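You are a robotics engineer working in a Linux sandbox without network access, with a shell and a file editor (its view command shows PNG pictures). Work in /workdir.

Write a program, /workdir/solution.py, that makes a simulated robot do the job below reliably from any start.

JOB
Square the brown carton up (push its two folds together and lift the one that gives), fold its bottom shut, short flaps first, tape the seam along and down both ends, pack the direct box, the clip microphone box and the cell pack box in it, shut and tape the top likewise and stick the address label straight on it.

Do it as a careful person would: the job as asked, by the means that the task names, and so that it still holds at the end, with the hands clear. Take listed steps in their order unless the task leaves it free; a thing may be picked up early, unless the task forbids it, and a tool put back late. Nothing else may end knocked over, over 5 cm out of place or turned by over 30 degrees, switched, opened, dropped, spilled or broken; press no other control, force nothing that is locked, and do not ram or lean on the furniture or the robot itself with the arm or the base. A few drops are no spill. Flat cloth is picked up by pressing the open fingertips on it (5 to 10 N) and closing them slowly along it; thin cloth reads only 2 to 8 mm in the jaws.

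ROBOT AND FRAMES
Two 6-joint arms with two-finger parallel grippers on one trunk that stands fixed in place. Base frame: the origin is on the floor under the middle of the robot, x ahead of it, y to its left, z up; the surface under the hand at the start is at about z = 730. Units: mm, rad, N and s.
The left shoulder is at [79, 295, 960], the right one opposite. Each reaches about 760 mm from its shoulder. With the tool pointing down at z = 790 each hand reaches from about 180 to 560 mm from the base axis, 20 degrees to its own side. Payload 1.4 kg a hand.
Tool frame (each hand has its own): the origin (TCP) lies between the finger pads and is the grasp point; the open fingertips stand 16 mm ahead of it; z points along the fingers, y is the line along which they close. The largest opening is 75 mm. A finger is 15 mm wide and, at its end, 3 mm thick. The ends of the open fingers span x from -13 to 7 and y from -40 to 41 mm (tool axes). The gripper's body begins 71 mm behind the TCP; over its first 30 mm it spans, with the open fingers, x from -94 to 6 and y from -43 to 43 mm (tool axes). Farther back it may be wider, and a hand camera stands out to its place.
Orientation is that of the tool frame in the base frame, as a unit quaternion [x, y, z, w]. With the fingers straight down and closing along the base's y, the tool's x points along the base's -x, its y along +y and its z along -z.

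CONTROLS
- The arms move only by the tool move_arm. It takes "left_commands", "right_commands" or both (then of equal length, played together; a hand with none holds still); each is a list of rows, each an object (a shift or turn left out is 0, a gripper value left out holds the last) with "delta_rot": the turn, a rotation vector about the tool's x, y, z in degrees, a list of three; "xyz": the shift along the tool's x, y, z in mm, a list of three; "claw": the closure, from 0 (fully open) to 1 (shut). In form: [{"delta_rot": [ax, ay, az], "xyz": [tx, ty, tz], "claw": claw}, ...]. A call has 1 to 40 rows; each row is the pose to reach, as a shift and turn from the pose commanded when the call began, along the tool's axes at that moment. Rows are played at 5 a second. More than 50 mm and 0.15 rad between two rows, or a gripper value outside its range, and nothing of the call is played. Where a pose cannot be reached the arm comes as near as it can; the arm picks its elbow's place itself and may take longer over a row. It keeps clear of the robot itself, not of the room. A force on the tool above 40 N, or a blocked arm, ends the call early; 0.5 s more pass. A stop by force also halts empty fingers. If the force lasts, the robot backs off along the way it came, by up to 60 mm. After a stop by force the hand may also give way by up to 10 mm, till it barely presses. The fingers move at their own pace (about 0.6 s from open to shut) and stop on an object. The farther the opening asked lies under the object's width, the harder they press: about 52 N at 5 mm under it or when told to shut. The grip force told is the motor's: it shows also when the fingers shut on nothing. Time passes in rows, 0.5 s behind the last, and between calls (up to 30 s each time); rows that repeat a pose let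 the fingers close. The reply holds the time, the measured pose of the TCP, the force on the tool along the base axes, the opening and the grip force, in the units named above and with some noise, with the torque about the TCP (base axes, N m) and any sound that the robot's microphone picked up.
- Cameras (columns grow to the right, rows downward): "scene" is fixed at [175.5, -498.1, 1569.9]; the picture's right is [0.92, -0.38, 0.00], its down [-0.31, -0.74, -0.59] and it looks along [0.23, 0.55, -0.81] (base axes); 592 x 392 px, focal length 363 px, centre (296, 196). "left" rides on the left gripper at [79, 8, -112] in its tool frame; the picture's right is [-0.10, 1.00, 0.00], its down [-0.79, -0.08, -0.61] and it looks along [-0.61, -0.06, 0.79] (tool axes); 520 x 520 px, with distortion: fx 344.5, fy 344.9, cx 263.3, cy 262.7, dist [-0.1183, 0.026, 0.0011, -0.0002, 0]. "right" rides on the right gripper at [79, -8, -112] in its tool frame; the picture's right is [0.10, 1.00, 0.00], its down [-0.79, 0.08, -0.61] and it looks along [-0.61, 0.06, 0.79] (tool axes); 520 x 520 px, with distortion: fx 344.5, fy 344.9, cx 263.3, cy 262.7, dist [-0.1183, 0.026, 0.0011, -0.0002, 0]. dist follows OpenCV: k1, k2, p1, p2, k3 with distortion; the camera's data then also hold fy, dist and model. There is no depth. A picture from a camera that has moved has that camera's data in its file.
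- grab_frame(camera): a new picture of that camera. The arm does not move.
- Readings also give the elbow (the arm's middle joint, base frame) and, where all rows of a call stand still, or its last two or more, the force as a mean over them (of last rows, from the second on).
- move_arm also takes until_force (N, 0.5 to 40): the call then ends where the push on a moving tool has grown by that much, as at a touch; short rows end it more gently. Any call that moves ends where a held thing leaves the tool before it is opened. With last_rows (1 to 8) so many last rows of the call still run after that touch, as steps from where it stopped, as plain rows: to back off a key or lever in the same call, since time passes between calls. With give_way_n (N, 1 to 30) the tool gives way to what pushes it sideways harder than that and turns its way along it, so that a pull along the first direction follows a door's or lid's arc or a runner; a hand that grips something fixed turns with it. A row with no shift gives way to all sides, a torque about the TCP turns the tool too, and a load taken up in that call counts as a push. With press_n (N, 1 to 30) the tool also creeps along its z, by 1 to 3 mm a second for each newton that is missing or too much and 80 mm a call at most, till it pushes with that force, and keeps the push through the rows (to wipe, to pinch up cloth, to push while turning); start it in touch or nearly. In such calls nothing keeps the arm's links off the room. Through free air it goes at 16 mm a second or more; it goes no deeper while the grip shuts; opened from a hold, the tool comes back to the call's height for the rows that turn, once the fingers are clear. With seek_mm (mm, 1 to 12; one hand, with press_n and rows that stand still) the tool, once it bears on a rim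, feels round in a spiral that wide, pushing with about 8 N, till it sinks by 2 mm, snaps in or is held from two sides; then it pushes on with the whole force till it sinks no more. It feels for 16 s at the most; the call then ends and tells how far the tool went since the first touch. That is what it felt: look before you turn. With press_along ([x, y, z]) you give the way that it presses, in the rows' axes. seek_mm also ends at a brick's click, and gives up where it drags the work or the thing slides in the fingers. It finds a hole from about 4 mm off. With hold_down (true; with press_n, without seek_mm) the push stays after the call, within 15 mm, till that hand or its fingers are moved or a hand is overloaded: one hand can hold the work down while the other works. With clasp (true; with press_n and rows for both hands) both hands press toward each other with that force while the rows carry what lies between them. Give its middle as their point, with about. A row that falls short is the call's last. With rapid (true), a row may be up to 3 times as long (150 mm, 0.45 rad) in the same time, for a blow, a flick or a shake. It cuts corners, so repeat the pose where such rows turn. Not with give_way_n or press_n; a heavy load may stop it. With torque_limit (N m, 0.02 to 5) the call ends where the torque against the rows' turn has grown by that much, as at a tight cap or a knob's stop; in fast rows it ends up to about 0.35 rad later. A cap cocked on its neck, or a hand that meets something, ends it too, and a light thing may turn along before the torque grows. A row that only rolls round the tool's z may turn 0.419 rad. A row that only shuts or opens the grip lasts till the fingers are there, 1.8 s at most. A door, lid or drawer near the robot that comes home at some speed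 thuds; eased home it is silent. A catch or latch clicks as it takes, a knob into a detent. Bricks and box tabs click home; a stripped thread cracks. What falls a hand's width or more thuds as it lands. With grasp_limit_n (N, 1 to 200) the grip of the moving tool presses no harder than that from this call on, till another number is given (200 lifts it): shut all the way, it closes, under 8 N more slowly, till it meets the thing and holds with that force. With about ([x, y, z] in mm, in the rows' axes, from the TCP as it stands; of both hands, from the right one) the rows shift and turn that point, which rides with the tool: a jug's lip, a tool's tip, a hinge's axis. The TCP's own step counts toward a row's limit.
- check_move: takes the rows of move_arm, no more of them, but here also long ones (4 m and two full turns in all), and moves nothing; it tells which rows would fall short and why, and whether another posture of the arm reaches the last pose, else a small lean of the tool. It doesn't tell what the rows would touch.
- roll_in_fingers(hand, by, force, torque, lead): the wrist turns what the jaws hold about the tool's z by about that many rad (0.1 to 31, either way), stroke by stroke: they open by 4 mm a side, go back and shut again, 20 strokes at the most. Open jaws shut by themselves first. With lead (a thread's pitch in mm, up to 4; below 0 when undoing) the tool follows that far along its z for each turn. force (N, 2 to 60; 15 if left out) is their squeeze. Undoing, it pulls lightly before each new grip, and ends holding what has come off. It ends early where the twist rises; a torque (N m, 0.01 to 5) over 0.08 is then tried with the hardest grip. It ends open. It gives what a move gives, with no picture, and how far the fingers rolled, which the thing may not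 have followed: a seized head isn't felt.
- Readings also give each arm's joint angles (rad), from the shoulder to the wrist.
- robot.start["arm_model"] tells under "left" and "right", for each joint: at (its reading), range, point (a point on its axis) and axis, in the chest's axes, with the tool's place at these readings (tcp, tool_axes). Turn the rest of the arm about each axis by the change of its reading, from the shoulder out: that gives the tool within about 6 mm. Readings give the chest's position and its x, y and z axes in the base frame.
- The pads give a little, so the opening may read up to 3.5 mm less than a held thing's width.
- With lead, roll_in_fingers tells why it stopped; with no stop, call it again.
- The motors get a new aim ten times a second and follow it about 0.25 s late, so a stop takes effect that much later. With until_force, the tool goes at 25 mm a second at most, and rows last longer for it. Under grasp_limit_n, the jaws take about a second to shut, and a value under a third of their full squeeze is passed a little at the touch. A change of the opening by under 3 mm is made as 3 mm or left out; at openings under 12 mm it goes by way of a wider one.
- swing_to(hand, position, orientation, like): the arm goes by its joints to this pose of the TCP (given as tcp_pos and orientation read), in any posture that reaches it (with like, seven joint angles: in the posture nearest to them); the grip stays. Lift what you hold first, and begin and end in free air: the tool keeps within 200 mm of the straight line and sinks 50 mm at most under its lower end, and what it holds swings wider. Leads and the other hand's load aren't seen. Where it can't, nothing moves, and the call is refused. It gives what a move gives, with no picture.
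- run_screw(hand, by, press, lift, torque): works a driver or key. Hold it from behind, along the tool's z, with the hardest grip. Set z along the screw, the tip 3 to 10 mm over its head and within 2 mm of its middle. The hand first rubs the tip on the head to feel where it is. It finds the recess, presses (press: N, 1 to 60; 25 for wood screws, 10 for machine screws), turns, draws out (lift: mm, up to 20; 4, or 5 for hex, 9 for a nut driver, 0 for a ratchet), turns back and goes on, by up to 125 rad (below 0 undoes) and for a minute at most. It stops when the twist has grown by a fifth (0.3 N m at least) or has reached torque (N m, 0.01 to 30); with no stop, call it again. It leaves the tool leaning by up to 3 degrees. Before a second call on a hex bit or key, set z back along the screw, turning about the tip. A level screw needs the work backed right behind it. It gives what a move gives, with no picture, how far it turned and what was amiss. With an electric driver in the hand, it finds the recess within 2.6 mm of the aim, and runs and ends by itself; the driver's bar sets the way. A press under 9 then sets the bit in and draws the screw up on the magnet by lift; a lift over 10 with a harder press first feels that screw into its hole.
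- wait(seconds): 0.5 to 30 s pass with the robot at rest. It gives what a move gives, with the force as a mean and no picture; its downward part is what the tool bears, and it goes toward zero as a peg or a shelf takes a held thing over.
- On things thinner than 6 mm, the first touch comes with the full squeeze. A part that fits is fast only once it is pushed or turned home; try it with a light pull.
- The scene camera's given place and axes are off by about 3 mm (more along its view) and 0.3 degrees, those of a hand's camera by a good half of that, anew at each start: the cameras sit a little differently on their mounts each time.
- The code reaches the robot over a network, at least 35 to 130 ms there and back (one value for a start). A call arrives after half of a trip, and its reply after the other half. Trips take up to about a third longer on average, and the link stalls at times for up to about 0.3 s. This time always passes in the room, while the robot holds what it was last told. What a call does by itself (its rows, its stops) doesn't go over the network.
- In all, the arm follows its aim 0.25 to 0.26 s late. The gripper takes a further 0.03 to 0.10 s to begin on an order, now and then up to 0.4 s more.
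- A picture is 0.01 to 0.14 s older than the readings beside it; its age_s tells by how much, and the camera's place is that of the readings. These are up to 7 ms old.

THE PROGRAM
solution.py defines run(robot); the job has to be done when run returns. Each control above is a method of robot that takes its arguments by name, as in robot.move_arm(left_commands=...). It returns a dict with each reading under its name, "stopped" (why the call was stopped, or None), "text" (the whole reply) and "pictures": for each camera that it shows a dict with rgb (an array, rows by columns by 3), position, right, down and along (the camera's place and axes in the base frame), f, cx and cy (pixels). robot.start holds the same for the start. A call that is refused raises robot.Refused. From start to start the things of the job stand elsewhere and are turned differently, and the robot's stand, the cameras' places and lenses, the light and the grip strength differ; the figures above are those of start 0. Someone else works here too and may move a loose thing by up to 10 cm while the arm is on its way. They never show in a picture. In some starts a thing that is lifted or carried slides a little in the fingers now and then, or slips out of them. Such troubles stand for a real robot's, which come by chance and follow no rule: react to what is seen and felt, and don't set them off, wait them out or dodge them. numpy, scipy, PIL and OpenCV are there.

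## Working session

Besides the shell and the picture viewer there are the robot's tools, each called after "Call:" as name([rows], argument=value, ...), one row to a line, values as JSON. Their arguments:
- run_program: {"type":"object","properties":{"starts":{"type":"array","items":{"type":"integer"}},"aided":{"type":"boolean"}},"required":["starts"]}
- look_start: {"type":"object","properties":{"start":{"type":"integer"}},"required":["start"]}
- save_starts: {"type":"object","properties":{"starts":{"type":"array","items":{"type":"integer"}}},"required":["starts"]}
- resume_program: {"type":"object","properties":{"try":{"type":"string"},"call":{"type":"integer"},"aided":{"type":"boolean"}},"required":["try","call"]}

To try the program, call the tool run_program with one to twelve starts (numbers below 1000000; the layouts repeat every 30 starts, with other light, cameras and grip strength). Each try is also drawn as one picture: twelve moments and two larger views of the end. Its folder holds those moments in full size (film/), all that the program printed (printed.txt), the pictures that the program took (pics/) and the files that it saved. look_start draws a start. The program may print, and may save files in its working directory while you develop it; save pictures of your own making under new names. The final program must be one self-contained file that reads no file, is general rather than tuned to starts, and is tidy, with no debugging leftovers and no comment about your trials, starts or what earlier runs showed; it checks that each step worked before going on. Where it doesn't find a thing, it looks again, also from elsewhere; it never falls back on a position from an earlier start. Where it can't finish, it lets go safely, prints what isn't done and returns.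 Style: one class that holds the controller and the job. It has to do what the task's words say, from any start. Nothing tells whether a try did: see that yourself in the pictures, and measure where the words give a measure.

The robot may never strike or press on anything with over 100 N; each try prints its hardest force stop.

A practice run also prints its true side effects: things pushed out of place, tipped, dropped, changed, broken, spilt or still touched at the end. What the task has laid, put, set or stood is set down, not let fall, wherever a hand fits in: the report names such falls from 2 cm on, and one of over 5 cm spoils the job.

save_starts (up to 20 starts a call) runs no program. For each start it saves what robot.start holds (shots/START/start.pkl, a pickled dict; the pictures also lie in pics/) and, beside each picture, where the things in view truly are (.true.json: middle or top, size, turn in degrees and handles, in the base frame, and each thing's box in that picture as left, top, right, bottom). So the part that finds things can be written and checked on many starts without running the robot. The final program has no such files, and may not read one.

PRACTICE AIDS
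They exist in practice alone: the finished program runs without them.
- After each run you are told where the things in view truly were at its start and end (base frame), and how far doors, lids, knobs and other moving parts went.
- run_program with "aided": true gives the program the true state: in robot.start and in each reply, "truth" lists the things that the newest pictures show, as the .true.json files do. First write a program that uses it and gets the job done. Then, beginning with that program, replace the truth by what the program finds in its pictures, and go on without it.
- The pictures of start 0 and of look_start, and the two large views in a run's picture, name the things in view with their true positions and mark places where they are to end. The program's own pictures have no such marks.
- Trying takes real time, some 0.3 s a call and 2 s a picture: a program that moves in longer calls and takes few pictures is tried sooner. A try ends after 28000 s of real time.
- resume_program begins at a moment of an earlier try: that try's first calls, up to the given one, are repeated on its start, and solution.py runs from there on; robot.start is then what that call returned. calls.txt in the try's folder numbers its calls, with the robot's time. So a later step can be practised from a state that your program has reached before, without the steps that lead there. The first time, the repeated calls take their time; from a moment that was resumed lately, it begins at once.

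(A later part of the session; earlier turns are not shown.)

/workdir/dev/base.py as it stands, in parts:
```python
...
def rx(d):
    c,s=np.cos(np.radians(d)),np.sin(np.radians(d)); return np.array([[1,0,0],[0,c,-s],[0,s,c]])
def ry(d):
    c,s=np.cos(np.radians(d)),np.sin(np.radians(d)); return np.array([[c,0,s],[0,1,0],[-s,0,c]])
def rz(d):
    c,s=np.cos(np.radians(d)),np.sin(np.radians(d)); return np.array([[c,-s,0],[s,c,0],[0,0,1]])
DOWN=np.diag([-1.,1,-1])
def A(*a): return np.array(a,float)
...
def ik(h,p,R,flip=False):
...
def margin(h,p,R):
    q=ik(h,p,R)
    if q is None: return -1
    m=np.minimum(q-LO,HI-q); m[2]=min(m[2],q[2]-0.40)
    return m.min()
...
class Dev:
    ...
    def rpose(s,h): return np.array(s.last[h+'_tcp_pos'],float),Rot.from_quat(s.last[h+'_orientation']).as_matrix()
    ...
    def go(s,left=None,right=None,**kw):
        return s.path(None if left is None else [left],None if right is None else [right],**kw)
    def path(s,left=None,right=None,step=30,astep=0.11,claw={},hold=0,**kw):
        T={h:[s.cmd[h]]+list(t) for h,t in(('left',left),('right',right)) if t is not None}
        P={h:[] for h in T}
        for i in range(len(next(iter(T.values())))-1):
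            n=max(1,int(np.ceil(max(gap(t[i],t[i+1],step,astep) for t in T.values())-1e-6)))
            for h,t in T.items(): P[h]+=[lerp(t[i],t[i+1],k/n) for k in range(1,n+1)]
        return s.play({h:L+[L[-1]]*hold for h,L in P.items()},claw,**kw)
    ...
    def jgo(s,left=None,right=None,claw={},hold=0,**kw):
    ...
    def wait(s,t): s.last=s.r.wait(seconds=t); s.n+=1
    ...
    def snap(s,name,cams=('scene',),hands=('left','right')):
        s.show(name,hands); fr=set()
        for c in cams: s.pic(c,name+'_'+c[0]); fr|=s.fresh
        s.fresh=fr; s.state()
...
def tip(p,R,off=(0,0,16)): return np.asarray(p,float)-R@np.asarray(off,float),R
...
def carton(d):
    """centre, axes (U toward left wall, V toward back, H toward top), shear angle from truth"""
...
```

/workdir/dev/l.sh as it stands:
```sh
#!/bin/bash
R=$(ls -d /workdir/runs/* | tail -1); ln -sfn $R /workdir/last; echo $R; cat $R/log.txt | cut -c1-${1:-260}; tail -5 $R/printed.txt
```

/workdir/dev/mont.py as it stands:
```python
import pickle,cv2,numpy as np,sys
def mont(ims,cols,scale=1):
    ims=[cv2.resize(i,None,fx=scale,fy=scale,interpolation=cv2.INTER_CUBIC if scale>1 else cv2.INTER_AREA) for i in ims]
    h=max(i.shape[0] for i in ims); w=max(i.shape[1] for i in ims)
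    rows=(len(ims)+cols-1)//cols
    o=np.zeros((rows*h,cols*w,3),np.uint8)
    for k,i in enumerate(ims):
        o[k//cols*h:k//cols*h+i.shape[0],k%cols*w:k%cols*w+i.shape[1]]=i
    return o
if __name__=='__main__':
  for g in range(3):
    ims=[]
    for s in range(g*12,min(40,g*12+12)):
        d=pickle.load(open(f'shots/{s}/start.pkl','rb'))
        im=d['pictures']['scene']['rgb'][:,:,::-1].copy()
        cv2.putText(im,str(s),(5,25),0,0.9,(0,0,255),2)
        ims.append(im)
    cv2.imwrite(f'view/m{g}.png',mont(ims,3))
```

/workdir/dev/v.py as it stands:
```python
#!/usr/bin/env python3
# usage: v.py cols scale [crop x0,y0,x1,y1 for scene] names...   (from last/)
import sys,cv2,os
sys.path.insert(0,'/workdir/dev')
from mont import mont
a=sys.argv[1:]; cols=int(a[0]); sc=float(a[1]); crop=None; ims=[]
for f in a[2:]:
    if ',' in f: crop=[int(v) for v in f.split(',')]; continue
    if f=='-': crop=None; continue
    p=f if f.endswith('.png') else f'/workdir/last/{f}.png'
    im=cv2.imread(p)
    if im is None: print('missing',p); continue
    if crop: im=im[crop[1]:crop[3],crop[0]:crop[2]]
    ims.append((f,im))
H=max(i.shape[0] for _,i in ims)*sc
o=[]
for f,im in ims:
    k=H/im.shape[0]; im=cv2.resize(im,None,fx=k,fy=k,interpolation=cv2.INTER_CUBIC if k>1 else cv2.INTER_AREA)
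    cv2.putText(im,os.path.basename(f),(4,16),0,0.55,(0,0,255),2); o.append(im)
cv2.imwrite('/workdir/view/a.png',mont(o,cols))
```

```bash
cd /workdir && dev/l.sh 220 | grep -v '^ *$'; python3 dev/v.py 4 0.9 p110_l p120_l p130_l p138_l s0_s s1_s p120_s r138_s
```

```text
/workdir/runs/013_start16
s0 n=5 t=15.4 | l p=[437  31 743] e=[-1 10 -3] er=2.5 F=[1 6 2] w=0.0 | r p=[ 439 -181  884] e=[1 3 8] er=2.0 F=[ 0 -3  7] w=0.0
    Bbf=0 Btf=0 Bw=87 Fbf=0 Ftf=0 lbf=0 ltf=3 lw=93 rbf=-0 rtf=-0 C[437 -73 805.] U[0   1   0.01] H[ 1 -0  0.]
s1 n=8 t=18.7 | l p=[437  25 745] e=[-1  4 -1] er=1.1 F=[-0  1 -0] w=0.0 | r p=[ 438 -254  926] e=[ 0 -0 -0] er=0.2 F=[-0  0 -1] w=0.0
    Bbf=0 Btf=0 Bw=142 Fbf=0 Ftf=0 lbf=0 ltf=1 lw=38 rbf=-0 C[ 437 -137  778.] U[0   1   0.01] H[ 1 -0  0.]
t n=11 t=21.9 | l p=[330 -19 904] e=[-1  0 -2] er=0.5 F=[-1 -0 -0] w=0.0 | r p=[ 438 -254  926] e=[ 0 -0 -0] er=0.3 F=[ 0 -1 -0] w=0.0
    Bbf=0 Btf=0 Bw=142 Fbf=0 Ftf=0 lbf=0 ltf=1 lw=38 rbf=-0 C[ 437 -137  777.] U[-0  1 -0.] H[1 0 0.]
p110 n=16 t=35.6 | r p=[437 -73 876] e=[1 0 1] er=0.5 F=[-3 -2 -0] w=52.6
    Bbf=0 Btf=0 Bw=145 Fbf=0 Ftf=0 lbf=0 ltf=1 lw=35 rbf=-0 rw=35 C[ 437 -138  774.] U[-0  1  0.] H[1 0 0.]
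q110 n=19 t=40.9 | r p=[ 437 -146  940] e=[ 1 -0 -0] er=0.4 F=[-2 -1 -1] w=52.6
    Bbf=0 Btf=0 Bw=145 Fbf=0 Ftf=0 lbf=0 ltf=1 lw=35 rbf=-0 rw=35 C[ 437 -138  774.] U[-0  1  0.] H[1 0 0.]
r110 n=21 t=51.5
    Bbf=0 Btf=0 Bw=145 Fbf=0 Ftf=0 lbf=0 ltf=1 lw=35 rbf=-0 rw=35 C[ 437 -138  774.] U[-0  1  0.] H[1 0 0.]
t n=22 t=51.5 | l p=[331 -20 905] e=[-0  0 -1] er=0.3 F=[ 0 -0  0] w=0.0 | r p=[ 438 -146  940] e=[ 1 -0 -0] er=0.4 F=[-1 -0 -0] w=52.6
    Bbf=0 Btf=0 Bw=145 Fbf=0 Ftf=0 lbf=0 ltf=1 lw=35 rbf=-0 rw=35 C[ 437 -138  774.] U[-0  1  0.] H[1 0 0.]
p120 n=27 t=64.9 | r p=[435 -61 867] e=[-1 -9  1] er=3.5 F=[-2 -7 -0] w=52.6
    Bbf=0 Btf=0 Bw=148 Fbf=0 Ftf=0 lbf=0 ltf=1 lw=32 rbf=-0 rw=32 C[ 437 -139  771.] U[-0  1  0.] H[1 0 0.]
q120 n=30 t=70.2 | r p=[ 437 -121  942] e=[ 1  1 -0] er=0.3 F=[-2 -1 -1] w=52.6
    Bbf=0 Btf=0 Bw=148 Fbf=0 Ftf=0 lbf=0 ltf=1 lw=32 rbf=-0 rw=32 C[ 437 -139  771.] U[-0  1  0.] H[1 0 0.]
r120 n=32 t=80.8
    Bbf=0 Btf=0 Bw=148 Fbf=0 Ftf=0 lbf=0 ltf=1 lw=32 rbf=-0 rw=32 C[ 437 -139  771.] U[-0  1  0.] H[1 0 0.]
t n=33 t=80.8 | l p=[331 -17 904] e=[-0  3 -2] er=0.9 F=[-0  0  0] w=0.0 | r p=[ 437 -121  942] e=[ 1  1 -0] er=0.3 F=[-1 -1 -0] w=52.6
    Bbf=0 Btf=0 Bw=148 Fbf=0 Ftf=0 lbf=0 ltf=1 lw=32 rbf=-0 rw=32 C[ 437 -139  771.] U[-0  1  0.] H[1 0 0.]
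p130 n=38 t=96.5 | r p=[429 -49 856] e=[ -8 -18   4] er=6.7 F=[ -2 -12   2] w=52.6
    Bbf=0 Btf=0 Bw=151 Fbf=0 Ftf=0 lbf=0 ltf=1 lw=29 rbf=-0 rw=29 C[ 437 -140  768.] U[0 1 0.] H[ 1 -0  0.]
q130 n=41 t=101.8 | r p=[438 -96 939] e=[ 1  0 -1] er=0.4 F=[-3 -1 -1] w=52.6
    Bbf=0 Btf=0 Bw=151 Fbf=0 Ftf=0 lbf=0 ltf=1 lw=29 rbf=-0 rw=29 C[ 437 -140  768.] U[0 1 0.] H[ 1 -0  0.]
r130 n=43 t=112.4
    Bbf=0 Btf=0 Bw=151 Fbf=0 Ftf=0 lbf=0 ltf=1 lw=29 rbf=-0 rw=29 C[ 437 -140  768.] U[0 1 0.] H[ 1 -0  0.]
t n=44 t=112.4 | l p=[330 -17 904] e=[-1  3 -2] er=0.9 F=[-0  1 -0] w=0.0 | r p=[438 -96 939] e=[ 1  0 -1] er=0.4 F=[-2 -1 -0] w=52.6
    Bbf=0 Btf=0 Bw=151 Fbf=0 Ftf=0 lbf=0 ltf=1 lw=29 rbf=-0 rw=29 C[ 437 -140  768.] U[0 1 0.] H[ 1 -0  0.]
p138 n=49 t=128.4 | r p=[421 -40 845] e=[-16 -25   6] er=9.1 F=[  1 -11   6] w=52.6
    Bbf=0 Btf=0 Bw=153 Fbf=0 Ftf=0 lbf=0 ltf=1 lw=27 rbf=-0 rw=27 C[ 437 -141  765.] U[0 1 0.] H[ 1 -0  0.]
q138 n=52 t=133.9 | r p=[437 -77 936] e=[ 0 -1  1] er=0.4 F=[-3 -2 -1] w=52.6
    Bbf=0 Btf=0 Bw=153 Fbf=0 Ftf=0 lbf=0 ltf=1 lw=27 rbf=-0 rw=27 C[ 437 -141  765.] U[0 1 0.] H[ 1 -0  0.]
r138 n=54 t=144.5
    Bbf=0 Btf=0 Bw=153 Fbf=0 Ftf=0 lbf=0 ltf=1 lw=27 rbf=-0 rw=27 C[ 437 -141  765.] U[0 1 0.] H[ 1 -0  0.]
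```

View /workdir/view/a.png

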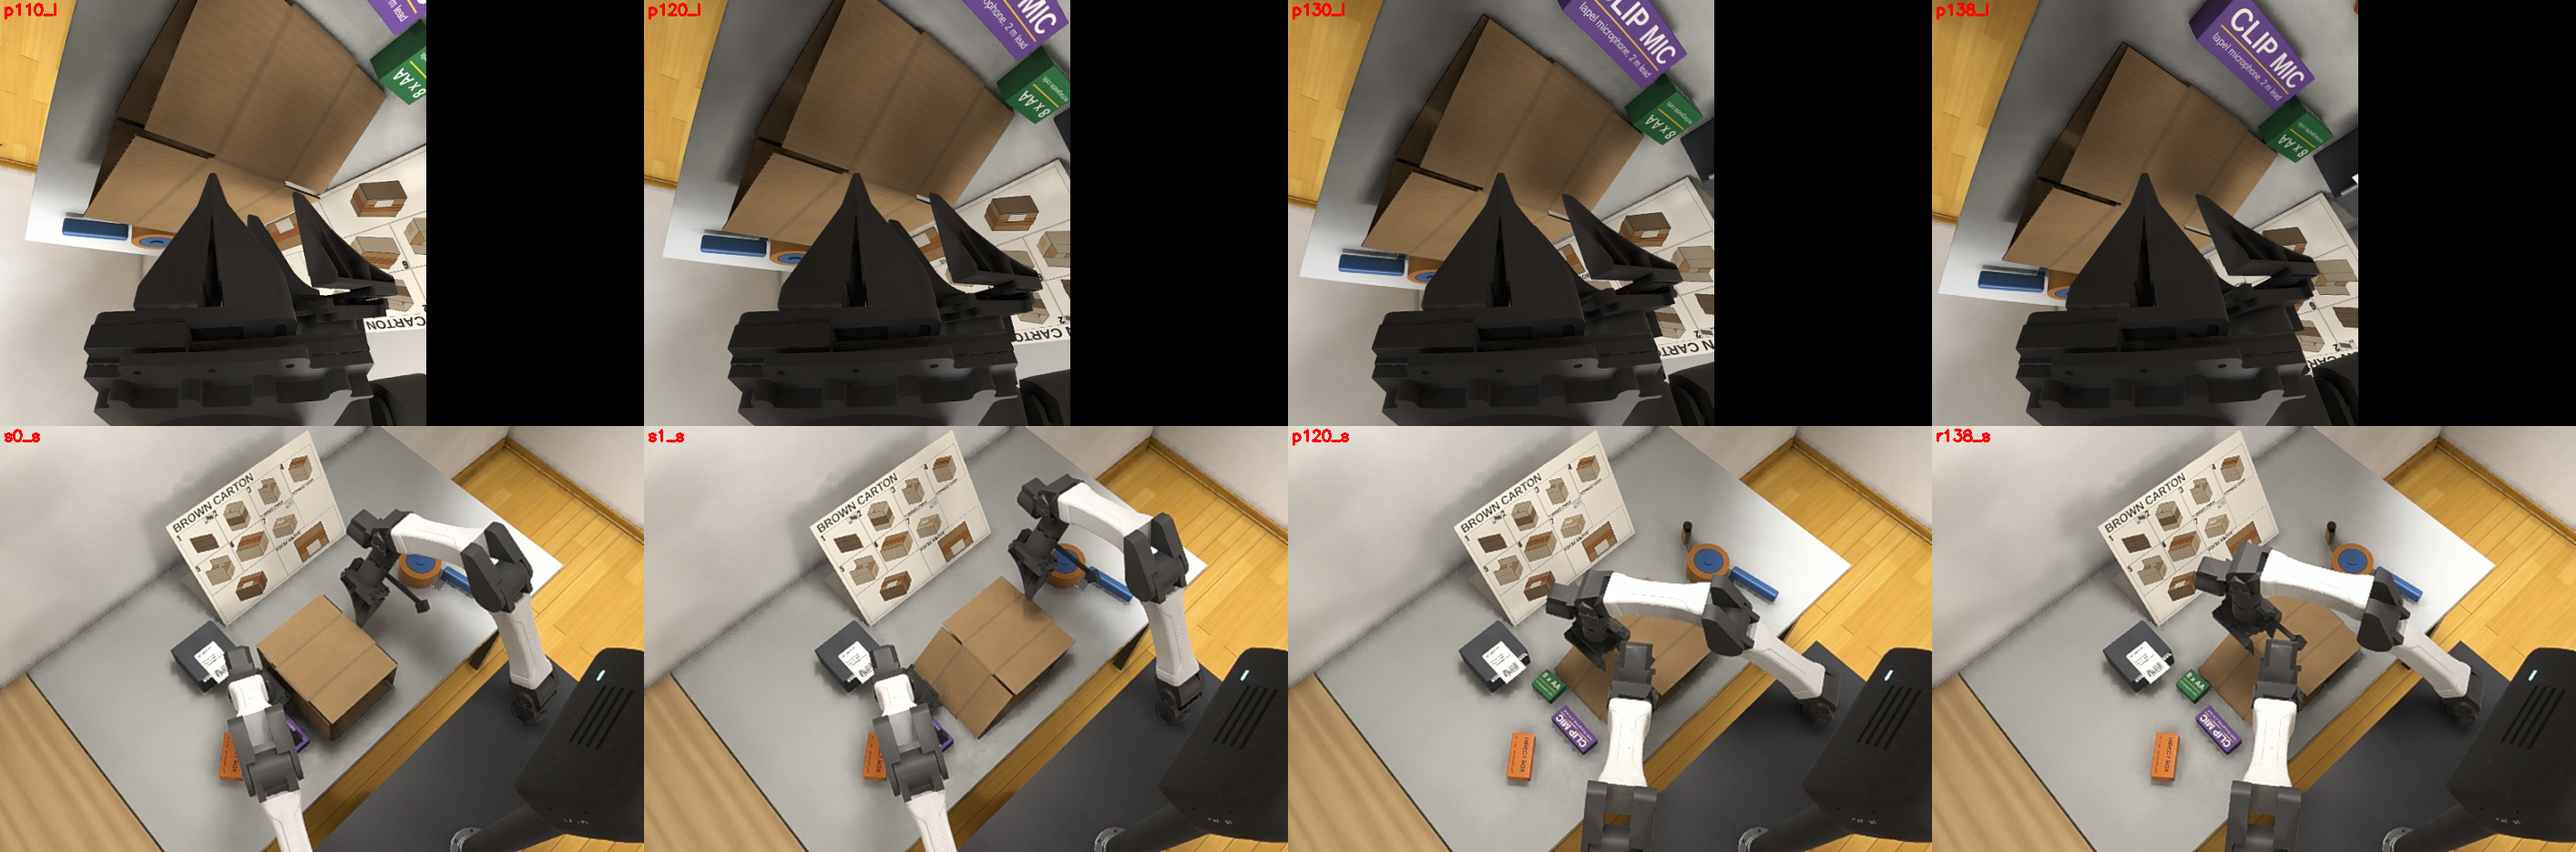

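```bash
cd /workdir && sed -i "s/^cv2.imwrite('\/workdir\/view\/a.png',mont(o,cols))/M=mont(o,cols); k=min(1,1500\/M.shape[1],1100\/M.shape[0]); cv2.imwrite('\/workdir\/view\/a.png',cv2.resize(M,None,fx=k,fy=k,interpolation=cv2.INTER_AREA))/" dev/v.py && cat > dev/e7.py <<'E'

def run(robot):
    d=Dev(robot)
    RR=rx(35)@DOWN
    d.jgo(left=tip(A(438,35,800),rx(-30)@DOWN))
    RL=rz(-35)@ry(-50)@DOWN
    d.jgo(left=tip(A(300,-60,800),RL)); d.go(left=tip(A(305,-60,745),RL)); d.go(left=tip(A(326,-60,743),RL),step=6); d.go(left=tip(A(326,-60,718),RL),step=4,hold=2); d.snap('pin',('scene',),['left'])
    def arc(a,r,g=0): return A(438,-180-r*np.cos(np.radians(a))-g*np.sin(np.radians(a)),734+r*np.sin(np.radians(a))-g*np.cos(np.radians(a)))
    def P(a,g=0): return tip(arc(a,115,g),rx(np.interp(a,(40,90,150),(55,40,10)))@DOWN)
    d.jgo(right=tip(A(438,-330,850),rx(55)@DOWN)); d.go(right=P(38,15)); a=38
    for top in(90,110,125,140,155):
        d.path(right=[P(b,3) for b in np.arange(a,top+1,4)],step=7,hold=2); d.snap(f'p{top}',('scene',),['right']); a=max(top-70,38)
        d.path(right=[P(b,10) for b in np.arange(top,a,-4)],step=9,hold=2); d.snap(f'q{top}',('scene',),['right'])
    d.wait(20); d.snap('r',('scene',))
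E
cat dev/base.py dev/e7.py > solution.py
```

```text
(no output)
```

Call:
resume_program(try="runs/013_start16", call=9, aided=true)

```text
start 16: the program ran to its end; ended at 117 s after 33 calls; force stops 1, the hardest at 51 N; side effects: none; picture: runs/014_start16/film.png
truly, at the start (base frame, mm): brown carton middle [438.0, -86.0, 732.0], turned -90.0 degrees; direct box middle [439.0, 210.0, 748.0], turned 133.0 degrees; brown carton inside top [393.0, -86.0, 803.0], turned -90.0 degrees; clip microphone box middle [405.0, 83.0, 746.0], turned -1.0 degrees; cell pack box middle [526.0, 56.0, 745.0], turned -176.0 degrees; address label middle [621.0, 104.0, 805.0], turned -90.0 degrees; brown carton front bottom flap middle [352.0, -86.0, 732.0], turned to 0.0 degrees (shut 90.0, open 0.0); brown carton left bottom flap middle [356.0, -56.0, 738.0], turned to 0.0 degrees (shut 90.0, open 0.0); brown carton back bottom flap middle [352.0, -226.0, 741.0], turned to 0.0 degrees (shut 90.0, open 0.0); brown carton left wall middle [438.0, -56.0, 738.0], turned to 2.0 degrees (shut 90.0, open 0.0); brown carton back wall middle [438.0, -226.0, 741.0], turned to 178.0 degrees (shut 90.0, open 0.0); brown carton left top flap middle [520.0, -56.0, 738.0], turned to 0.0 degrees (shut 90.0, open 0.0); brown carton front top flap middle [524.0, -86.0, 732.0], turned to 0.0 degrees (shut 90.0, open 0.0); brown carton back top flap middle [524.0, -226.0, 741.0], turned to 0.0 degrees (shut 90.0, open 0.0); blue tape gun middle [462.0, -472.0, 759.0], turned 10.0 degrees; label feeder middle [659.0, 104.0, 767.0], turned -90.0 degrees
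truly, at the end (base frame, mm): brown carton middle [463.0, -94.0, 732.0], turned -94.0 degrees; direct box middle [439.0, 210.0, 748.0], turned 133.0 degrees; brown carton inside top [419.0, -91.0, 804.0], turned -94.0 degrees; clip microphone box middle [405.0, 83.0, 746.0], turned -1.0 degrees; cell pack box middle [526.0, 56.0, 745.0], turned -176.0 degrees; address label middle [621.0, 104.0, 805.0], turned -90.0 degrees; brown carton left bottom flap middle [383.0, -56.0, 754.0], turned to 0.6 degrees (shut 90.0, open 0.0); brown carton front bottom flap middle [377.0, -88.0, 732.0], turned to -0.0 degrees (shut 90.0, open 0.0); brown carton back wall middle [454.0, -229.0, 773.0], turned to 164.6 degrees (shut 90.0, open 0.0); brown carton back bottom flap middle [367.0, -223.0, 773.0], turned to 0.0 degrees (shut 90.0, open 0.0); brown carton left wall middle [466.0, -62.0, 754.0], turned to 15.4 degrees (shut 90.0, open 0.0); brown carton back top flap middle [540.0, -235.0, 773.0], turned to 0.0 degrees (shut 90.0, open 0.0); brown carton right bottom flap middle [369.0, -256.0, 750.0], turned to 0.0 degrees (shut 90.0, open 0.0); brown carton front top flap middle [549.0, -101.0, 732.0], turned to 0.0 degrees (shut 90.0, open 0.0); brown carton left top flap middle [548.0, -68.0, 754.0], turned to 0.6 degrees (shut 90.0, open 0.0); blue tape gun middle [462.0, -472.0, 759.0], turned 10.0 degrees
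truly, parts that move: brown carton front bottom flap turns from 90 (shut) to 0 (open) degrees: 0 at the start, 0 to 0 on the way, -0 at the end; brown carton left bottom flap turns from 90 (shut) to 0 (open) degrees: 0 at the start, 0 to 0.7 on the way, 0.6 at the end; brown carton back bottom flap turns from 90 (shut) to 0 (open) degrees: 0 at the start, 0 to 0 on the way, 0 at the end; brown carton left wall turns from 90 (shut) to 0 (open) degrees: 2 at the start, 2 to 93.3 on the way, 15.4 at the end; brown carton back wall turns from 90 (shut) to 0 (open) degrees: 178 at the start, 86.7 to 178 on the way, 164.6 at the end; brown carton left top flap turns from 90 (shut) to 0 (open) degrees: 0 at the start, 0 to 2.8 on the way, 0.6 at the end; brown carton front top flap turns from 90 (shut) to 0 (open) degrees: 0 at the start, 0 to 0 on the way, 0 at the end; brown carton back top flap turns from 90 (shut) to 0 (open) degrees: 0 at the start, 0 to 0 on the way, 0 at the end
```

```bash
cd /workdir && dev/l.sh 220 | grep -v '^ *$'; python3 dev/v.py 3 1.3 150,130,480,392 pin_s p90_s p125_s p155_s q155_s r_s
```

```text
/workdir/runs/014_start16
EXTRA {'left hand out of reach, approached as far as the arm can': "row 10 (row 10: the arm would meet the robot's body; short by 18.0 mm and 0.087 rad)"}
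STOP stopped in row 7 (left hand): the force on the tool passed its limit at 51 N (the readings
pin n=5 t=26.4 | l p=[334 -62 744] e=[0 0 0] er=0.0 F=[-1  0  2] w=0.0
    Bbf=0 Btf=0 Bw=165 Fbf=-0 Ftf=0 lbf=1 ltf=1 lw=15 rbf=0 C[ 459 -162  753.] U[ 0.07  1   -0  ] H[ 1   -0.07  0.01]
p90 n=9 t=35.3 | r p=[ 439 -193  862] e=[1 0 1] er=0.3 F=[-2  0  0] w=0.0
    Bbf=0 Btf=0 Bw=165 Fbf=-0 Ftf=0 lbf=1 ltf=1 lw=15 rbf=0 C[ 459 -162  753.] U[ 0.07  1   -0  ] H[ 1   -0.07  0.01]
q90 n=11 t=38.9 | r p=[ 439 -286  813] e=[ 1 -0  0] er=0.4 F=[-2  1  1] w=0.0
    Bbf=0 Btf=0 Bw=165 Fbf=-0 Ftf=0 lbf=1 ltf=1 lw=15 rbf=0 C[ 459 -162  753.] U[ 0.07  1   -0  ] H[ 1   -0.07  0.01]
p110 n=13 t=47.4 | r p=[ 438 -151  856] e=[-0  0 -1] er=0.2 F=[ 1 -0 -0] w=0.0
    Bbf=0 Btf=0 Bw=165 Fbf=-0 Ftf=0 lbf=1 ltf=1 lw=15 rbf=0 C[ 459 -162  753.] U[ 0.07  1   -0  ] H[ 1   -0.07  0.01]
q110 n=15 t=52.0 | r p=[ 438 -286  813] e=[-0 -1 -0] er=0.3 F=[-2  1  1] w=0.0
    Bbf=0 Btf=0 Bw=165 Fbf=-0 Ftf=0 lbf=1 ltf=1 lw=15 rbf=0 C[ 459 -162  753.] U[ 0.07  1   -0  ] H[ 1   -0.07  0.01]
p125 n=18 t=62.1 | r p=[ 439 -124  847] e=[1 1 1] er=0.3 F=[-2 -1  0] w=0.0
    Bbf=0 Btf=0 Bw=165 Fbf=-0 Ftf=0 lbf=1 ltf=1 lw=15 rbf=0 C[ 459 -162  753.] U[ 0.07  1   -0  ] H[ 1   -0.07  0.01]
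q125 n=20 t=66.8 | r p=[ 439 -263  836] e=[1 0 1] er=0.4 F=[-0  0  0] w=0.0
    Bbf=0 Btf=0 Bw=165 Fbf=-0 Ftf=0 lbf=1 ltf=1 lw=15 rbf=0 C[ 459 -162  753.] U[ 0.07  1   -0  ] H[ 1   -0.07  0.01]
p140 n=23 t=77.0 | r p=[438 -99 828] e=[0 1 1] er=0.6 F=[-2 -1  0] w=0.0
    Bbf=0 Btf=0 Bw=165 Fbf=-0 Ftf=0 lbf=1 ltf=1 lw=15 rbf=0 C[ 459 -162  753.] U[ 0.07  1   -0  ] H[ 1   -0.07  0.01]
q140 n=25 t=81.6 | r p=[ 439 -236  852] e=[1 0 0] er=0.3 F=[-3  1  0] w=0.0
    Bbf=0 Btf=0 Bw=165 Fbf=-0 Ftf=0 lbf=1 ltf=1 lw=15 rbf=0 C[ 459 -162  753.] U[ 0.07  1   -0  ] H[ 1   -0.07  0.01]
p155 n=28 t=91.8 | r p=[438 -81 804] e=[-0  0  1] er=0.4 F=[-2 -1  0] w=0.0
    Bbf=0 Btf=0 Bw=165 Fbf=-0 Ftf=0 lbf=1 ltf=1 lw=15 rbf=0 C[ 459 -162  753.] U[ 0.07  1   -0  ] H[ 1   -0.07  0.01]
q155 n=30 t=96.4 | r p=[ 438 -207  860] e=[ 0 -1 -1] er=0.4 F=[-2  0  0] w=0.0
    Bbf=0 Btf=0 Bw=165 Fbf=-0 Ftf=0 lbf=1 ltf=1 lw=15 rbf=0 C[ 459 -162  753.] U[ 0.07  1   -0  ] H[ 1   -0.07  0.01]
r n=32 t=117.0 | l p=[334 -61 744] e=[-0  0  0] er=0.2 F=[-0  0  1] w=0.0 | r p=[ 438 -207  860] e=[ 0 -1 -1] er=0.4 F=[-1  0  0] w=0.0
    Bbf=0 Btf=0 Bw=165 Fbf=-0 Ftf=0 lbf=1 ltf=1 lw=15 rbf=0 C[ 459 -162  753.] U[ 0.07  1   -0  ] H[ 1   -0.07  0.01]
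```

View /workdir/view/a.png

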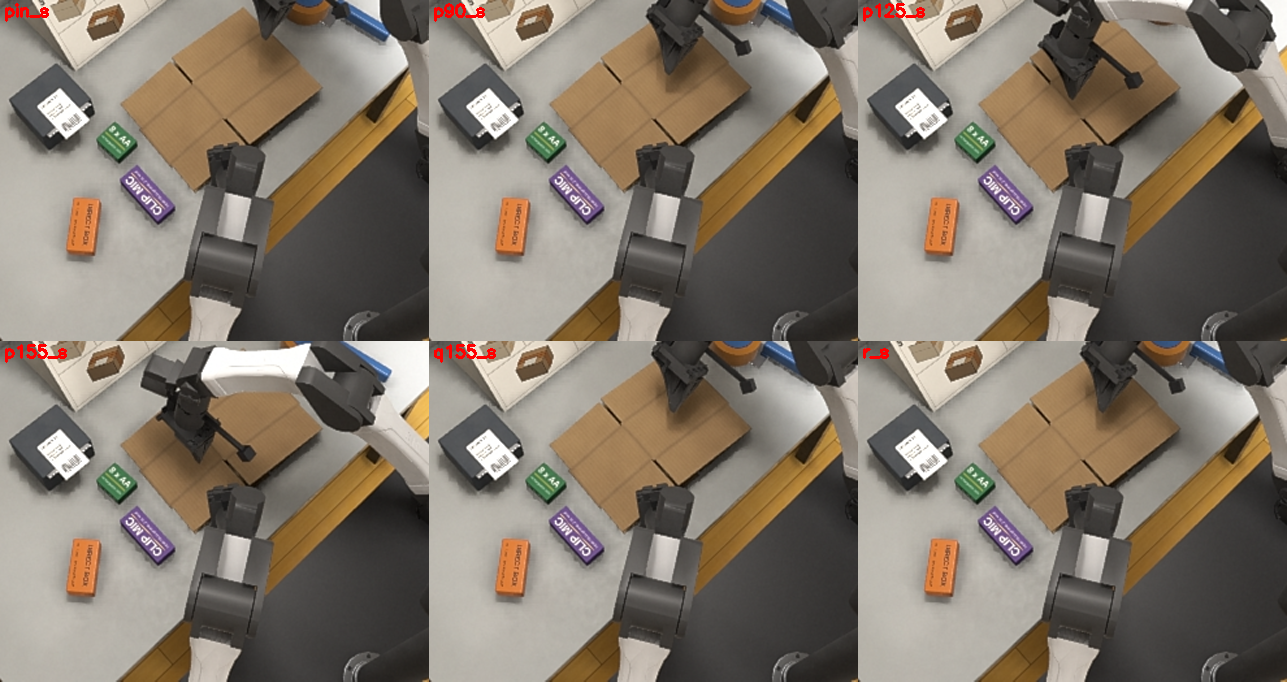

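```bash
cd /workdir && cat > dev/e8.py <<'E'

def run(robot):
    d=Dev(robot)
    def ok(h,p,R):
        q=ik(h,p,R)
        if q is None or margin(h,p,R)<0: return '.'
        p0,R0=d.rpose(h)
        r=robot.check_move(**{h+'_commands':[{'xyz':(R0.T@(p-p0)).tolist(),'delta_rot':np.degrees(Rot.from_matrix(R0.T@R).as_rotvec()).tolist()}]})
        t=r['text']; seen.add(t[:150]) if len(seen)<6 else 0
        return 'B' if 'body' in t else ('o' if 'short' not in t else 'x')
    seen=set()
    d.jgo(left=(A(400,450,950),rz(30)@DOWN),right=(A(380,-200,900),DOWN))
    for name,R in(('down',DOWN),('p45',ry(-45)@DOWN),('p80',ry(-80)@DOWN)):
        for y in(-450,-300,-150,0):
            print(name,y,' '.join(f'z{z}:'+''.join(ok('right',A(x,y,z),R) for x in range(150,451,30)) for z in(745,850,950,1080)))
    print(seen)
E
cat dev/base.py dev/e8.py > solution.py; python3 - <<'E'
import cv2
im=cv2.imread('/workdir/runs/014_start16/film.png'); print(im.shape)
cv2.imwrite('/workdir/view/a.png',im[-int(im.shape[0]*.42):])
E
```

```text
(1000, 1280, 3)
```

View /workdir/view/a.png

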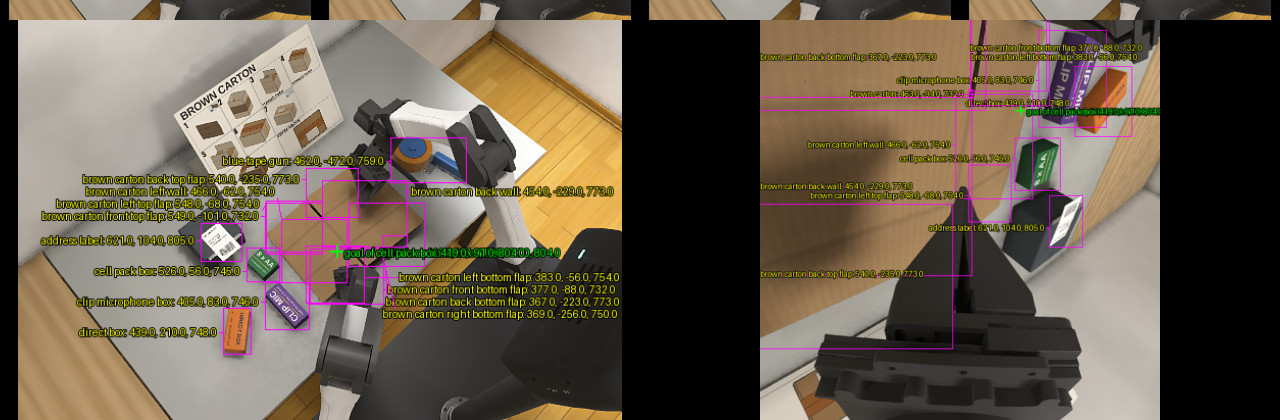

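Call:
run_program(starts=[16], aided=true)

```text
start 16: the program ran to its end; ended at 21 s after 383 calls; force stops 0; side effects: none; picture: runs/015_start16/film.png
truly, at the start (base frame, mm): brown carton middle [438.0, -86.0, 732.0], turned -90.0 degrees; direct box middle [439.0, 210.0, 748.0], turned 133.0 degrees; brown carton inside top [393.0, -86.0, 803.0], turned -90.0 degrees; clip microphone box middle [405.0, 83.0, 746.0], turned -1.0 degrees; cell pack box middle [526.0, 56.0, 745.0], turned -176.0 degrees; address label middle [621.0, 104.0, 805.0], turned -90.0 degrees; brown carton front bottom flap middle [352.0, -86.0, 732.0], turned to 0.0 degrees (shut 90.0, open 0.0); brown carton left bottom flap middle [356.0, -56.0, 738.0], turned to 0.0 degrees (shut 90.0, open 0.0); brown carton back bottom flap middle [352.0, -226.0, 741.0], turned to 0.0 degrees (shut 90.0, open 0.0); brown carton left wall middle [438.0, -56.0, 738.0], turned to 2.0 degrees (shut 90.0, open 0.0); brown carton back wall middle [438.0, -226.0, 741.0], turned to 178.0 degrees (shut 90.0, open 0.0); brown carton left top flap middle [520.0, -56.0, 738.0], turned to 0.0 degrees (shut 90.0, open 0.0); brown carton front top flap middle [524.0, -86.0, 732.0], turned to 0.0 degrees (shut 90.0, open 0.0); brown carton back top flap middle [524.0, -226.0, 741.0], turned to 0.0 degrees (shut 90.0, open 0.0); blue tape gun middle [462.0, -472.0, 759.0], turned 10.0 degrees; label feeder middle [659.0, 104.0, 767.0], turned -90.0 degrees
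truly, at the end (base frame, mm): brown carton middle [438.0, -86.0, 732.0], turned -90.0 degrees; direct box middle [439.0, 210.0, 748.0], turned 133.0 degrees; brown carton inside top [393.0, -86.0, 803.0], turned -90.0 degrees; clip microphone box middle [405.0, 83.0, 746.0], turned -1.0 degrees; cell pack box middle [526.0, 56.0, 745.0], turned -176.0 degrees; address label middle [621.0, 104.0, 805.0], turned -90.0 degrees; brown carton back bottom flap middle [352.0, -226.0, 741.0], turned to 0.0 degrees (shut 90.0, open 0.0); brown carton back wall middle [438.0, -226.0, 741.0], turned to 178.0 degrees (shut 90.0, open 0.0); brown carton front bottom flap middle [352.0, -86.0, 732.0], turned to 0.0 degrees (shut 90.0, open 0.0); brown carton left bottom flap middle [356.0, -56.0, 738.0], turned to 0.0 degrees (shut 90.0, open 0.0); brown carton back top flap middle [524.0, -226.0, 741.0], turned to 0.0 degrees (shut 90.0, open 0.0); brown carton left wall middle [438.0, -56.0, 738.0], turned to 2.0 degrees (shut 90.0, open 0.0); brown carton front top flap middle [524.0, -86.0, 732.0], turned to 0.0 degrees (shut 90.0, open 0.0); brown carton left top flap middle [520.0, -56.0, 738.0], turned to 0.0 degrees (shut 90.0, open 0.0); blue tape gun middle [462.0, -472.0, 759.0], turned 10.0 degrees; carton leaflet middle [807.0, -196.0, 863.0], turned -90.0 degrees
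truly, parts that move: brown carton front bottom flap turns from 90 (shut) to 0 (open) degrees: 0 at the start, 0 to 0 on the way, 0 at the end; brown carton left bottom flap turns from 90 (shut) to 0 (open) degrees: 0 at the start, 0 to 0 on the way, 0 at the end; brown carton back bottom flap turns from 90 (shut) to 0 (open) degrees: 0 at the start, 0 to 0 on the way, 0 at the end; brown carton left wall turns from 90 (shut) to 0 (open) degrees: 2 at the start, 2 to 2 on the way, 2 at the end; brown carton back wall turns from 90 (shut) to 0 (open) degrees: 178 at the start, 178 to 178 on the way, 178 at the end; brown carton left top flap turns from 90 (shut) to 0 (open) degrees: 0 at the start, 0 to 0 on the way, 0 at the end; brown carton front top flap turns from 90 (shut) to 0 (open) degrees: 0 at the start, 0 to 0 on the way, 0 at the end; brown carton back top flap turns from 90 (shut) to 0 (open) degrees: 0 at the start, 0 to 0 on the way, 0 at the end
```

```bash
cd /workdir && dev/l.sh 1200
```

```text
/workdir/runs/015_start16
down -450 z745:BoBoooooooo z850:Boooooooooo z950:ooooooooooo z1080:...........
down -300 z745:BBBBooooooo z850:BBBoooooooo z950:Boooooooooo z1080:...........
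down -150 z745:BBBBooooooo z850:Boooooooooo z950:ooooooooooo z1080:...........
down 0 z745:BBBBooooooo z850:Booooooooo. z950:oooooooo... z1080:...........
p45 -450 z745:BBBBBBooooo z850:Boooooooooo z950:ooooooooooo z1080:.oooooooooo
p45 -300 z745:......ooooo z850:..BBooooooo z950:BBBBBoooooo z1080:ooooooooooo
p45 -150 z745:BBBBBBooooo z850:Boooooooooo z950:ooooooooooo z1080:.oooooooooo
p45 0 z745:BBBBBBooooo z850:Boooooooooo z950:ooooooooooo z1080:..ooooooooo
p80 -450 z745:..B........ z850:..B......oo z950:..ooooooooo z1080:...oooooooo
p80 -300 z745:........... z850:........... z950:.......oooo z1080:...Booooooo
p80 -150 z745:..B........ z850:..B......oo z950:..ooooooooo z1080:...oooooooo
p80 0 z745:..BBBBBBBoo z850:..BBBBooooo z950:..ooooooooo z1080:..ooooooooo
{"right hand would fall short: row 1 (row 1: the arm would meet the robot's body; short by 27.0 mm and 0.0 rad; no clear posture reaches the last pose f", "right hand would fall short: row 1 (row 1: the arm would meet the robot's body; short by 30.0 mm and 0.017 rad; no clear posture reaches the last pose", "right hand would fall short: row 1 (row 1: the arm would meet the robot's body; short by 65.0 mm and 0.017 rad; no clear posture reaches the last pose", 'every row is in reach', "right hand would fall short: row 1 (row 1: the arm would meet the robot's body; short by 31.0 mm and 0.0 rad; no clear posture reaches the last pose f", "right hand would fall short: row 1 (row 1: the arm would meet the robot's body; short by 28.0 mm and 0.0 rad; another posture of the arm reaches the l"}
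```

```bash
cd /workdir
cat > dev/e7.py <<'E'

def run(robot):
    d=Dev(robot)
    RL=rx(-55)@DOWN; RR=rx(35)@DOWN
    d.jgo(left=tip(A(410,35,850),DOWN),right=tip(A(438,-345,850),RR),claw={'right':1,'left':1})
    d.go(left=tip(A(410,35,745),DOWN)); d.go(left=tip(A(425,230,745),DOWN),step=12); d.go(left=tip(A(425,200,820),DOWN))
    d.jgo(left=tip(A(438,40,800),RL))
    d.go(left=tip(A(438,30,750),RL),right=tip(A(438,-345,750),RR))
    d.go(left=tip(A(438,28,734),RL),right=tip(A(438,-343,734),RR),step=6)
    d.go(left=tip(A(438,13,734),RL),right=tip(A(438,-324,734),RR),step=4,hold=2)
    def arc(a,r): return A(438,-186-r*np.cos(np.radians(a)),734+r*np.sin(np.radians(a)))
    d.path(right=[tip(arc(a,136-min(a,20)*.3),RR) for a in range(5,71,5)],step=7,hold=2); d.snap('s0')
    def arc(a,r,g=0): return A(438,-180-r*np.cos(np.radians(a))-g*np.sin(np.radians(a)),734+r*np.sin(np.radians(a))-g*np.cos(np.radians(a)))
    def P(a,g=0): return tip(arc(a,122,g),rx(np.interp(a,(40,90,150),(45,40,10)))@DOWN)
    a=70
    for top in(110,125,140,150):
        d.path(right=[P(b,2) for b in np.linspace(a,top,10)],step=9,hold=2); d.snap(f'p{top}',('scene',),['right']); a=max(top-75,38)
        d.path(right=[P(b,10) for b in np.linspace(top,a,10)],step=9,hold=2); d.snap(f'q{top}',('scene',),['right'])
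    d.wait(20); d.snap('r',('scene',))
E
cat dev/base.py dev/e7.py > solution.py
```

```text
(no output)
```

Call:
run_program(starts=[16], aided=true)

```text
start 16: the program ran to its end; ended at 91 s after 28 calls; force stops 0; side effects: post left is still touched; post cells is still touched; picture: runs/016_start16/film.png
truly, at the start (base frame, mm): brown carton middle [438.0, -86.0, 732.0], turned -90.0 degrees; direct box middle [439.0, 210.0, 748.0], turned 133.0 degrees; brown carton inside top [393.0, -86.0, 803.0], turned -90.0 degrees; clip microphone box middle [405.0, 83.0, 746.0], turned -1.0 degrees; cell pack box middle [526.0, 56.0, 745.0], turned -176.0 degrees; address label middle [621.0, 104.0, 805.0], turned -90.0 degrees; brown carton front bottom flap middle [352.0, -86.0, 732.0], turned to 0.0 degrees (shut 90.0, open 0.0); brown carton left bottom flap middle [356.0, -56.0, 738.0], turned to 0.0 degrees (shut 90.0, open 0.0); brown carton back bottom flap middle [352.0, -226.0, 741.0], turned to 0.0 degrees (shut 90.0, open 0.0); brown carton left wall middle [438.0, -56.0, 738.0], turned to 2.0 degrees (shut 90.0, open 0.0); brown carton back wall middle [438.0, -226.0, 741.0], turned to 178.0 degrees (shut 90.0, open 0.0); brown carton left top flap middle [520.0, -56.0, 738.0], turned to 0.0 degrees (shut 90.0, open 0.0); brown carton front top flap middle [524.0, -86.0, 732.0], turned to 0.0 degrees (shut 90.0, open 0.0); brown carton back top flap middle [524.0, -226.0, 741.0], turned to 0.0 degrees (shut 90.0, open 0.0); blue tape gun middle [462.0, -472.0, 759.0], turned 10.0 degrees; label feeder middle [659.0, 104.0, 767.0], turned -90.0 degrees
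truly, at the end (base frame, mm): brown carton middle [438.0, -82.0, 732.0], turned -90.0 degrees; direct box middle [464.0, 288.0, 748.0], turned 156.0 degrees; brown carton inside top [394.0, -82.0, 803.0], turned -90.0 degrees; clip microphone box middle [428.0, 252.0, 746.0], turned -24.0 degrees; cell pack box middle [532.0, 47.0, 745.0], turned -171.0 degrees; address label middle [621.0, 104.0, 805.0], turned -90.0 degrees; brown carton left wall middle [438.0, -52.0, 738.0], turned to 2.0 degrees (shut 90.0, open 0.0); brown carton left bottom flap middle [356.0, -52.0, 738.0], turned to 0.0 degrees (shut 90.0, open 0.0); brown carton left top flap middle [521.0, -52.0, 738.0], turned to 0.0 degrees (shut 90.0, open 0.0); brown carton back wall middle [438.0, -222.0, 741.0], turned to 178.0 degrees (shut 90.0, open 0.0); brown carton front bottom flap middle [352.0, -82.0, 732.0], turned to 0.0 degrees (shut 90.0, open 0.0); brown carton front top flap middle [525.0, -82.0, 732.0], turned to -0.0 degrees (shut 90.0, open 0.0); brown carton back top flap middle [524.0, -222.0, 741.0], turned to 0.0 degrees (shut 90.0, open 0.0); brown carton back bottom flap middle [352.0, -222.0, 741.0], turned to 0.0 degrees (shut 90.0, open 0.0); label feeder middle [659.0, 104.0, 767.0], turned -90.0 degrees; blue tape gun middle [462.0, -472.0, 759.0], turned 10.0 degrees
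truly, parts that move: brown carton front bottom flap turns from 90 (shut) to 0 (open) degrees: 0 at the start, 0 to 0 on the way, 0 at the end; brown carton left bottom flap turns from 90 (shut) to 0 (open) degrees: 0 at the start, 0 to 0 on the way, 0 at the end; brown carton back bottom flap turns from 90 (shut) to 0 (open) degrees: 0 at the start, 0 to 0 on the way, 0 at the end; brown carton left wall turns from 90 (shut) to 0 (open) degrees: 2 at the start, 2 to 2 on the way, 2 at the end; brown carton back wall turns from 90 (shut) to 0 (open) degrees: 178 at the start, 178 to 178 on the way, 178 at the end; brown carton left top flap turns from 90 (shut) to 0 (open) degrees: 0 at the start, 0 to 0 on the way, 0 at the end; brown carton front top flap turns from 90 (shut) to 0 (open) degrees: 0 at the start, 0 to 0 on the way, -0 at the end; brown carton back top flap turns from 90 (shut) to 0 (open) degrees: 0 at the start, 0 to 0 on the way, 0 at the end
```

```bash
cd /workdir && dev/l.sh 220 | grep -v '^ *$'; python3 dev/v.py 3 1.3 150,130,480,392 s0_s p125_s q125_s p150_s q150_s r_s
```

```text
/workdir/runs/016_start16
s0 n=9 t=21.8 | l p=[438  28 745] e=[-0  2  2] er=0.3 F=[-1  1  2] w=0.0 | r p=[ 437 -240  869] e=[-1 -0 -0] er=0.5 F=[ 2 -1 -0] w=0.0
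    Bbf=0 Btf=0 Bw=178 Fbf=0 Ftf=0 lbf=0 ltf=0 lw=2 C[ 438 -151  737.] U[ 0    1   -0.01] H[ 1 -0 -0.]
p110 n=11 t=26.8 | r p=[ 437 -147  864] e=[-1  1  1] er=0.4 F=[-1 -0 -0] w=0.0
    Bbf=0 Btf=0 Bw=178 Fbf=0 Ftf=0 lbf=0 ltf=0 lw=2 C[ 438 -152  737.] U[ 0    1   -0.01] H[ 1 -0 -0.]
q110 n=13 t=31.6 | r p=[ 437 -293  813] e=[-1  0  0] er=0.3 F=[-1  1  1] w=0.0
    Bbf=0 Btf=0 Bw=178 Fbf=0 Ftf=0 lbf=0 ltf=0 lw=2 C[ 438 -152  737.] U[ 0    1   -0.01] H[ 1 -0  0.]
p125 n=15 t=38.2 | r p=[ 439 -118  850] e=[ 1 -0  0] er=0.5 F=[-3 -1  0] w=0.0
    Bbf=0 Btf=0 Bw=178 Fbf=0 Ftf=0 lbf=0 ltf=0 lw=2 C[ 438 -152  737.] U[ 0    1   -0.01] H[ 1 -0  0.]
q125 n=17 t=44.6 | r p=[ 439 -278  833] e=[ 1 -1  1] er=0.4 F=[-1  0  0] w=0.0
    Bbf=0 Btf=0 Bw=178 Fbf=0 Ftf=0 lbf=0 ltf=0 lw=2 C[ 438 -152  737.] U[ 0    1   -0.01] H[ 1 -0  0.]
p140 n=19 t=51.3 | r p=[438 -92 831] e=[ 0 -0  1] er=0.3 F=[-3 -1  0] w=0.0
    Bbf=0 Btf=0 Bw=178 Fbf=0 Ftf=0 lbf=0 ltf=0 lw=2 C[ 438 -152  737.] U[ 0    1   -0.01] H[ 1 -0  0.]
q140 n=21 t=57.7 | r p=[ 438 -252  853] e=[ 0 -0  0] er=0.6 F=[-2  1  0] w=0.0
    Bbf=0 Btf=0 Bw=178 Fbf=0 Ftf=0 lbf=0 ltf=0 lw=2 C[ 438 -152  737.] U[ 0    1   -0.01] H[ 1 -0  0.]
p150 n=23 t=64.3 | r p=[439 -78 814] e=[ 1 -0  2] er=0.5 F=[-1 -0  0] w=0.0
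    Bbf=0 Btf=0 Bw=178 Fbf=0 Ftf=0 lbf=0 ltf=0 lw=2 C[ 438 -152  737.] U[ 0    1   -0.01] H[ 1 -0  0.]
q150 n=25 t=70.7 | r p=[ 438 -232  861] e=[ 0 -0 -0] er=0.4 F=[-2  0  0] w=0.0
    Bbf=0 Btf=0 Bw=178 Fbf=0 Ftf=0 lbf=0 ltf=0 lw=2 C[ 438 -152  737.] U[ 0    1   -0.01] H[ 1 -0  0.]
r n=27 t=91.3 | l p=[438  27 745] e=[-0  1  2] er=0.4 F=[-0  1  1] w=0.0 | r p=[ 438 -232  861] e=[ 0 -0 -1] er=0.3 F=[-1  0  0] w=0.0
    Bbf=0 Btf=0 Bw=178 Fbf=0 Ftf=-0 lbf=0 ltf=0 lw=2 C[ 438 -152  737.] U[ 0    1   -0.01] H[ 1 -0  0.]
```

View /workdir/view/a.png

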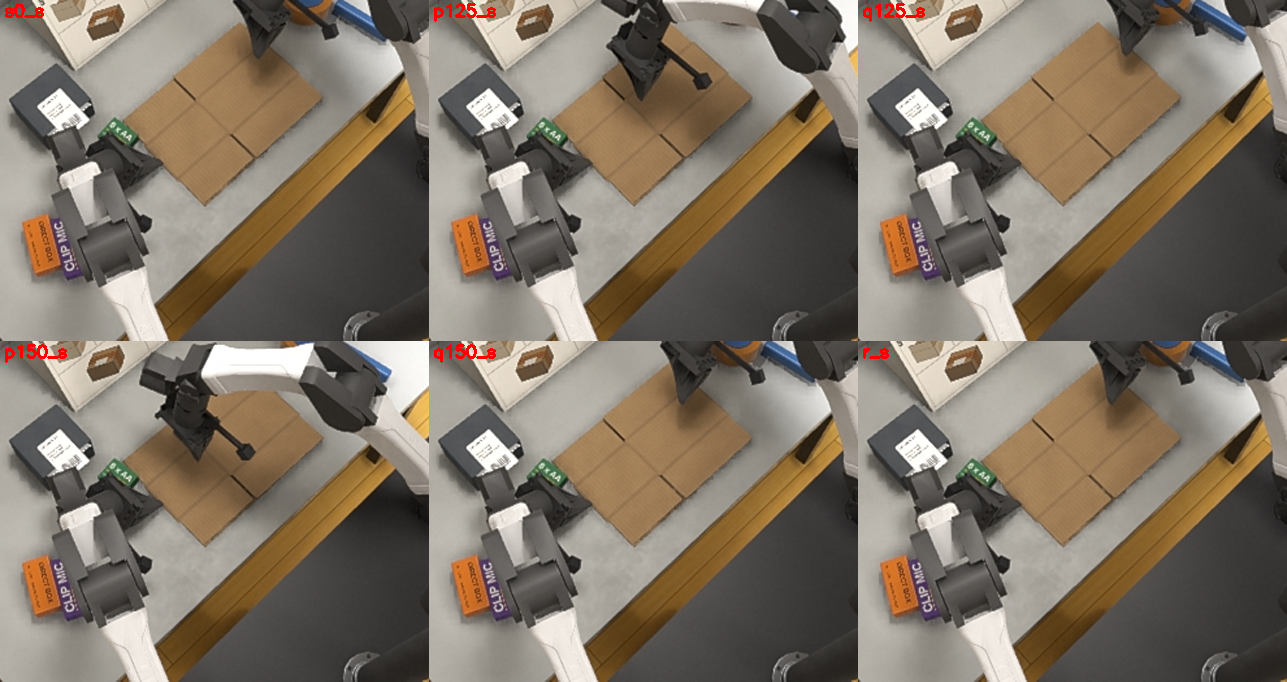

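```bash
cd /workdir && python3 - <<'E'
s=open('dev/e7.py').read()
s=s.replace("d.go(left=tip(A(438,13,734),RL),right=tip(A(438,-324,734),RR),step=4,hold=2)","d.go(left=tip(A(438,3,733),RL),right=tip(A(438,-315,733),RR),step=4,hold=2); d.snap('sq',())")
s=s.replace("136-min(a,20)*.3","129")
s=s.replace("d.snap('s0')","d.snap('s0')\n    if carton(d)[2]<30: return")
open('dev/e7.py','w').write(s)
E
cat dev/base.py dev/e7.py > solution.py
```

```text
(no output)
```

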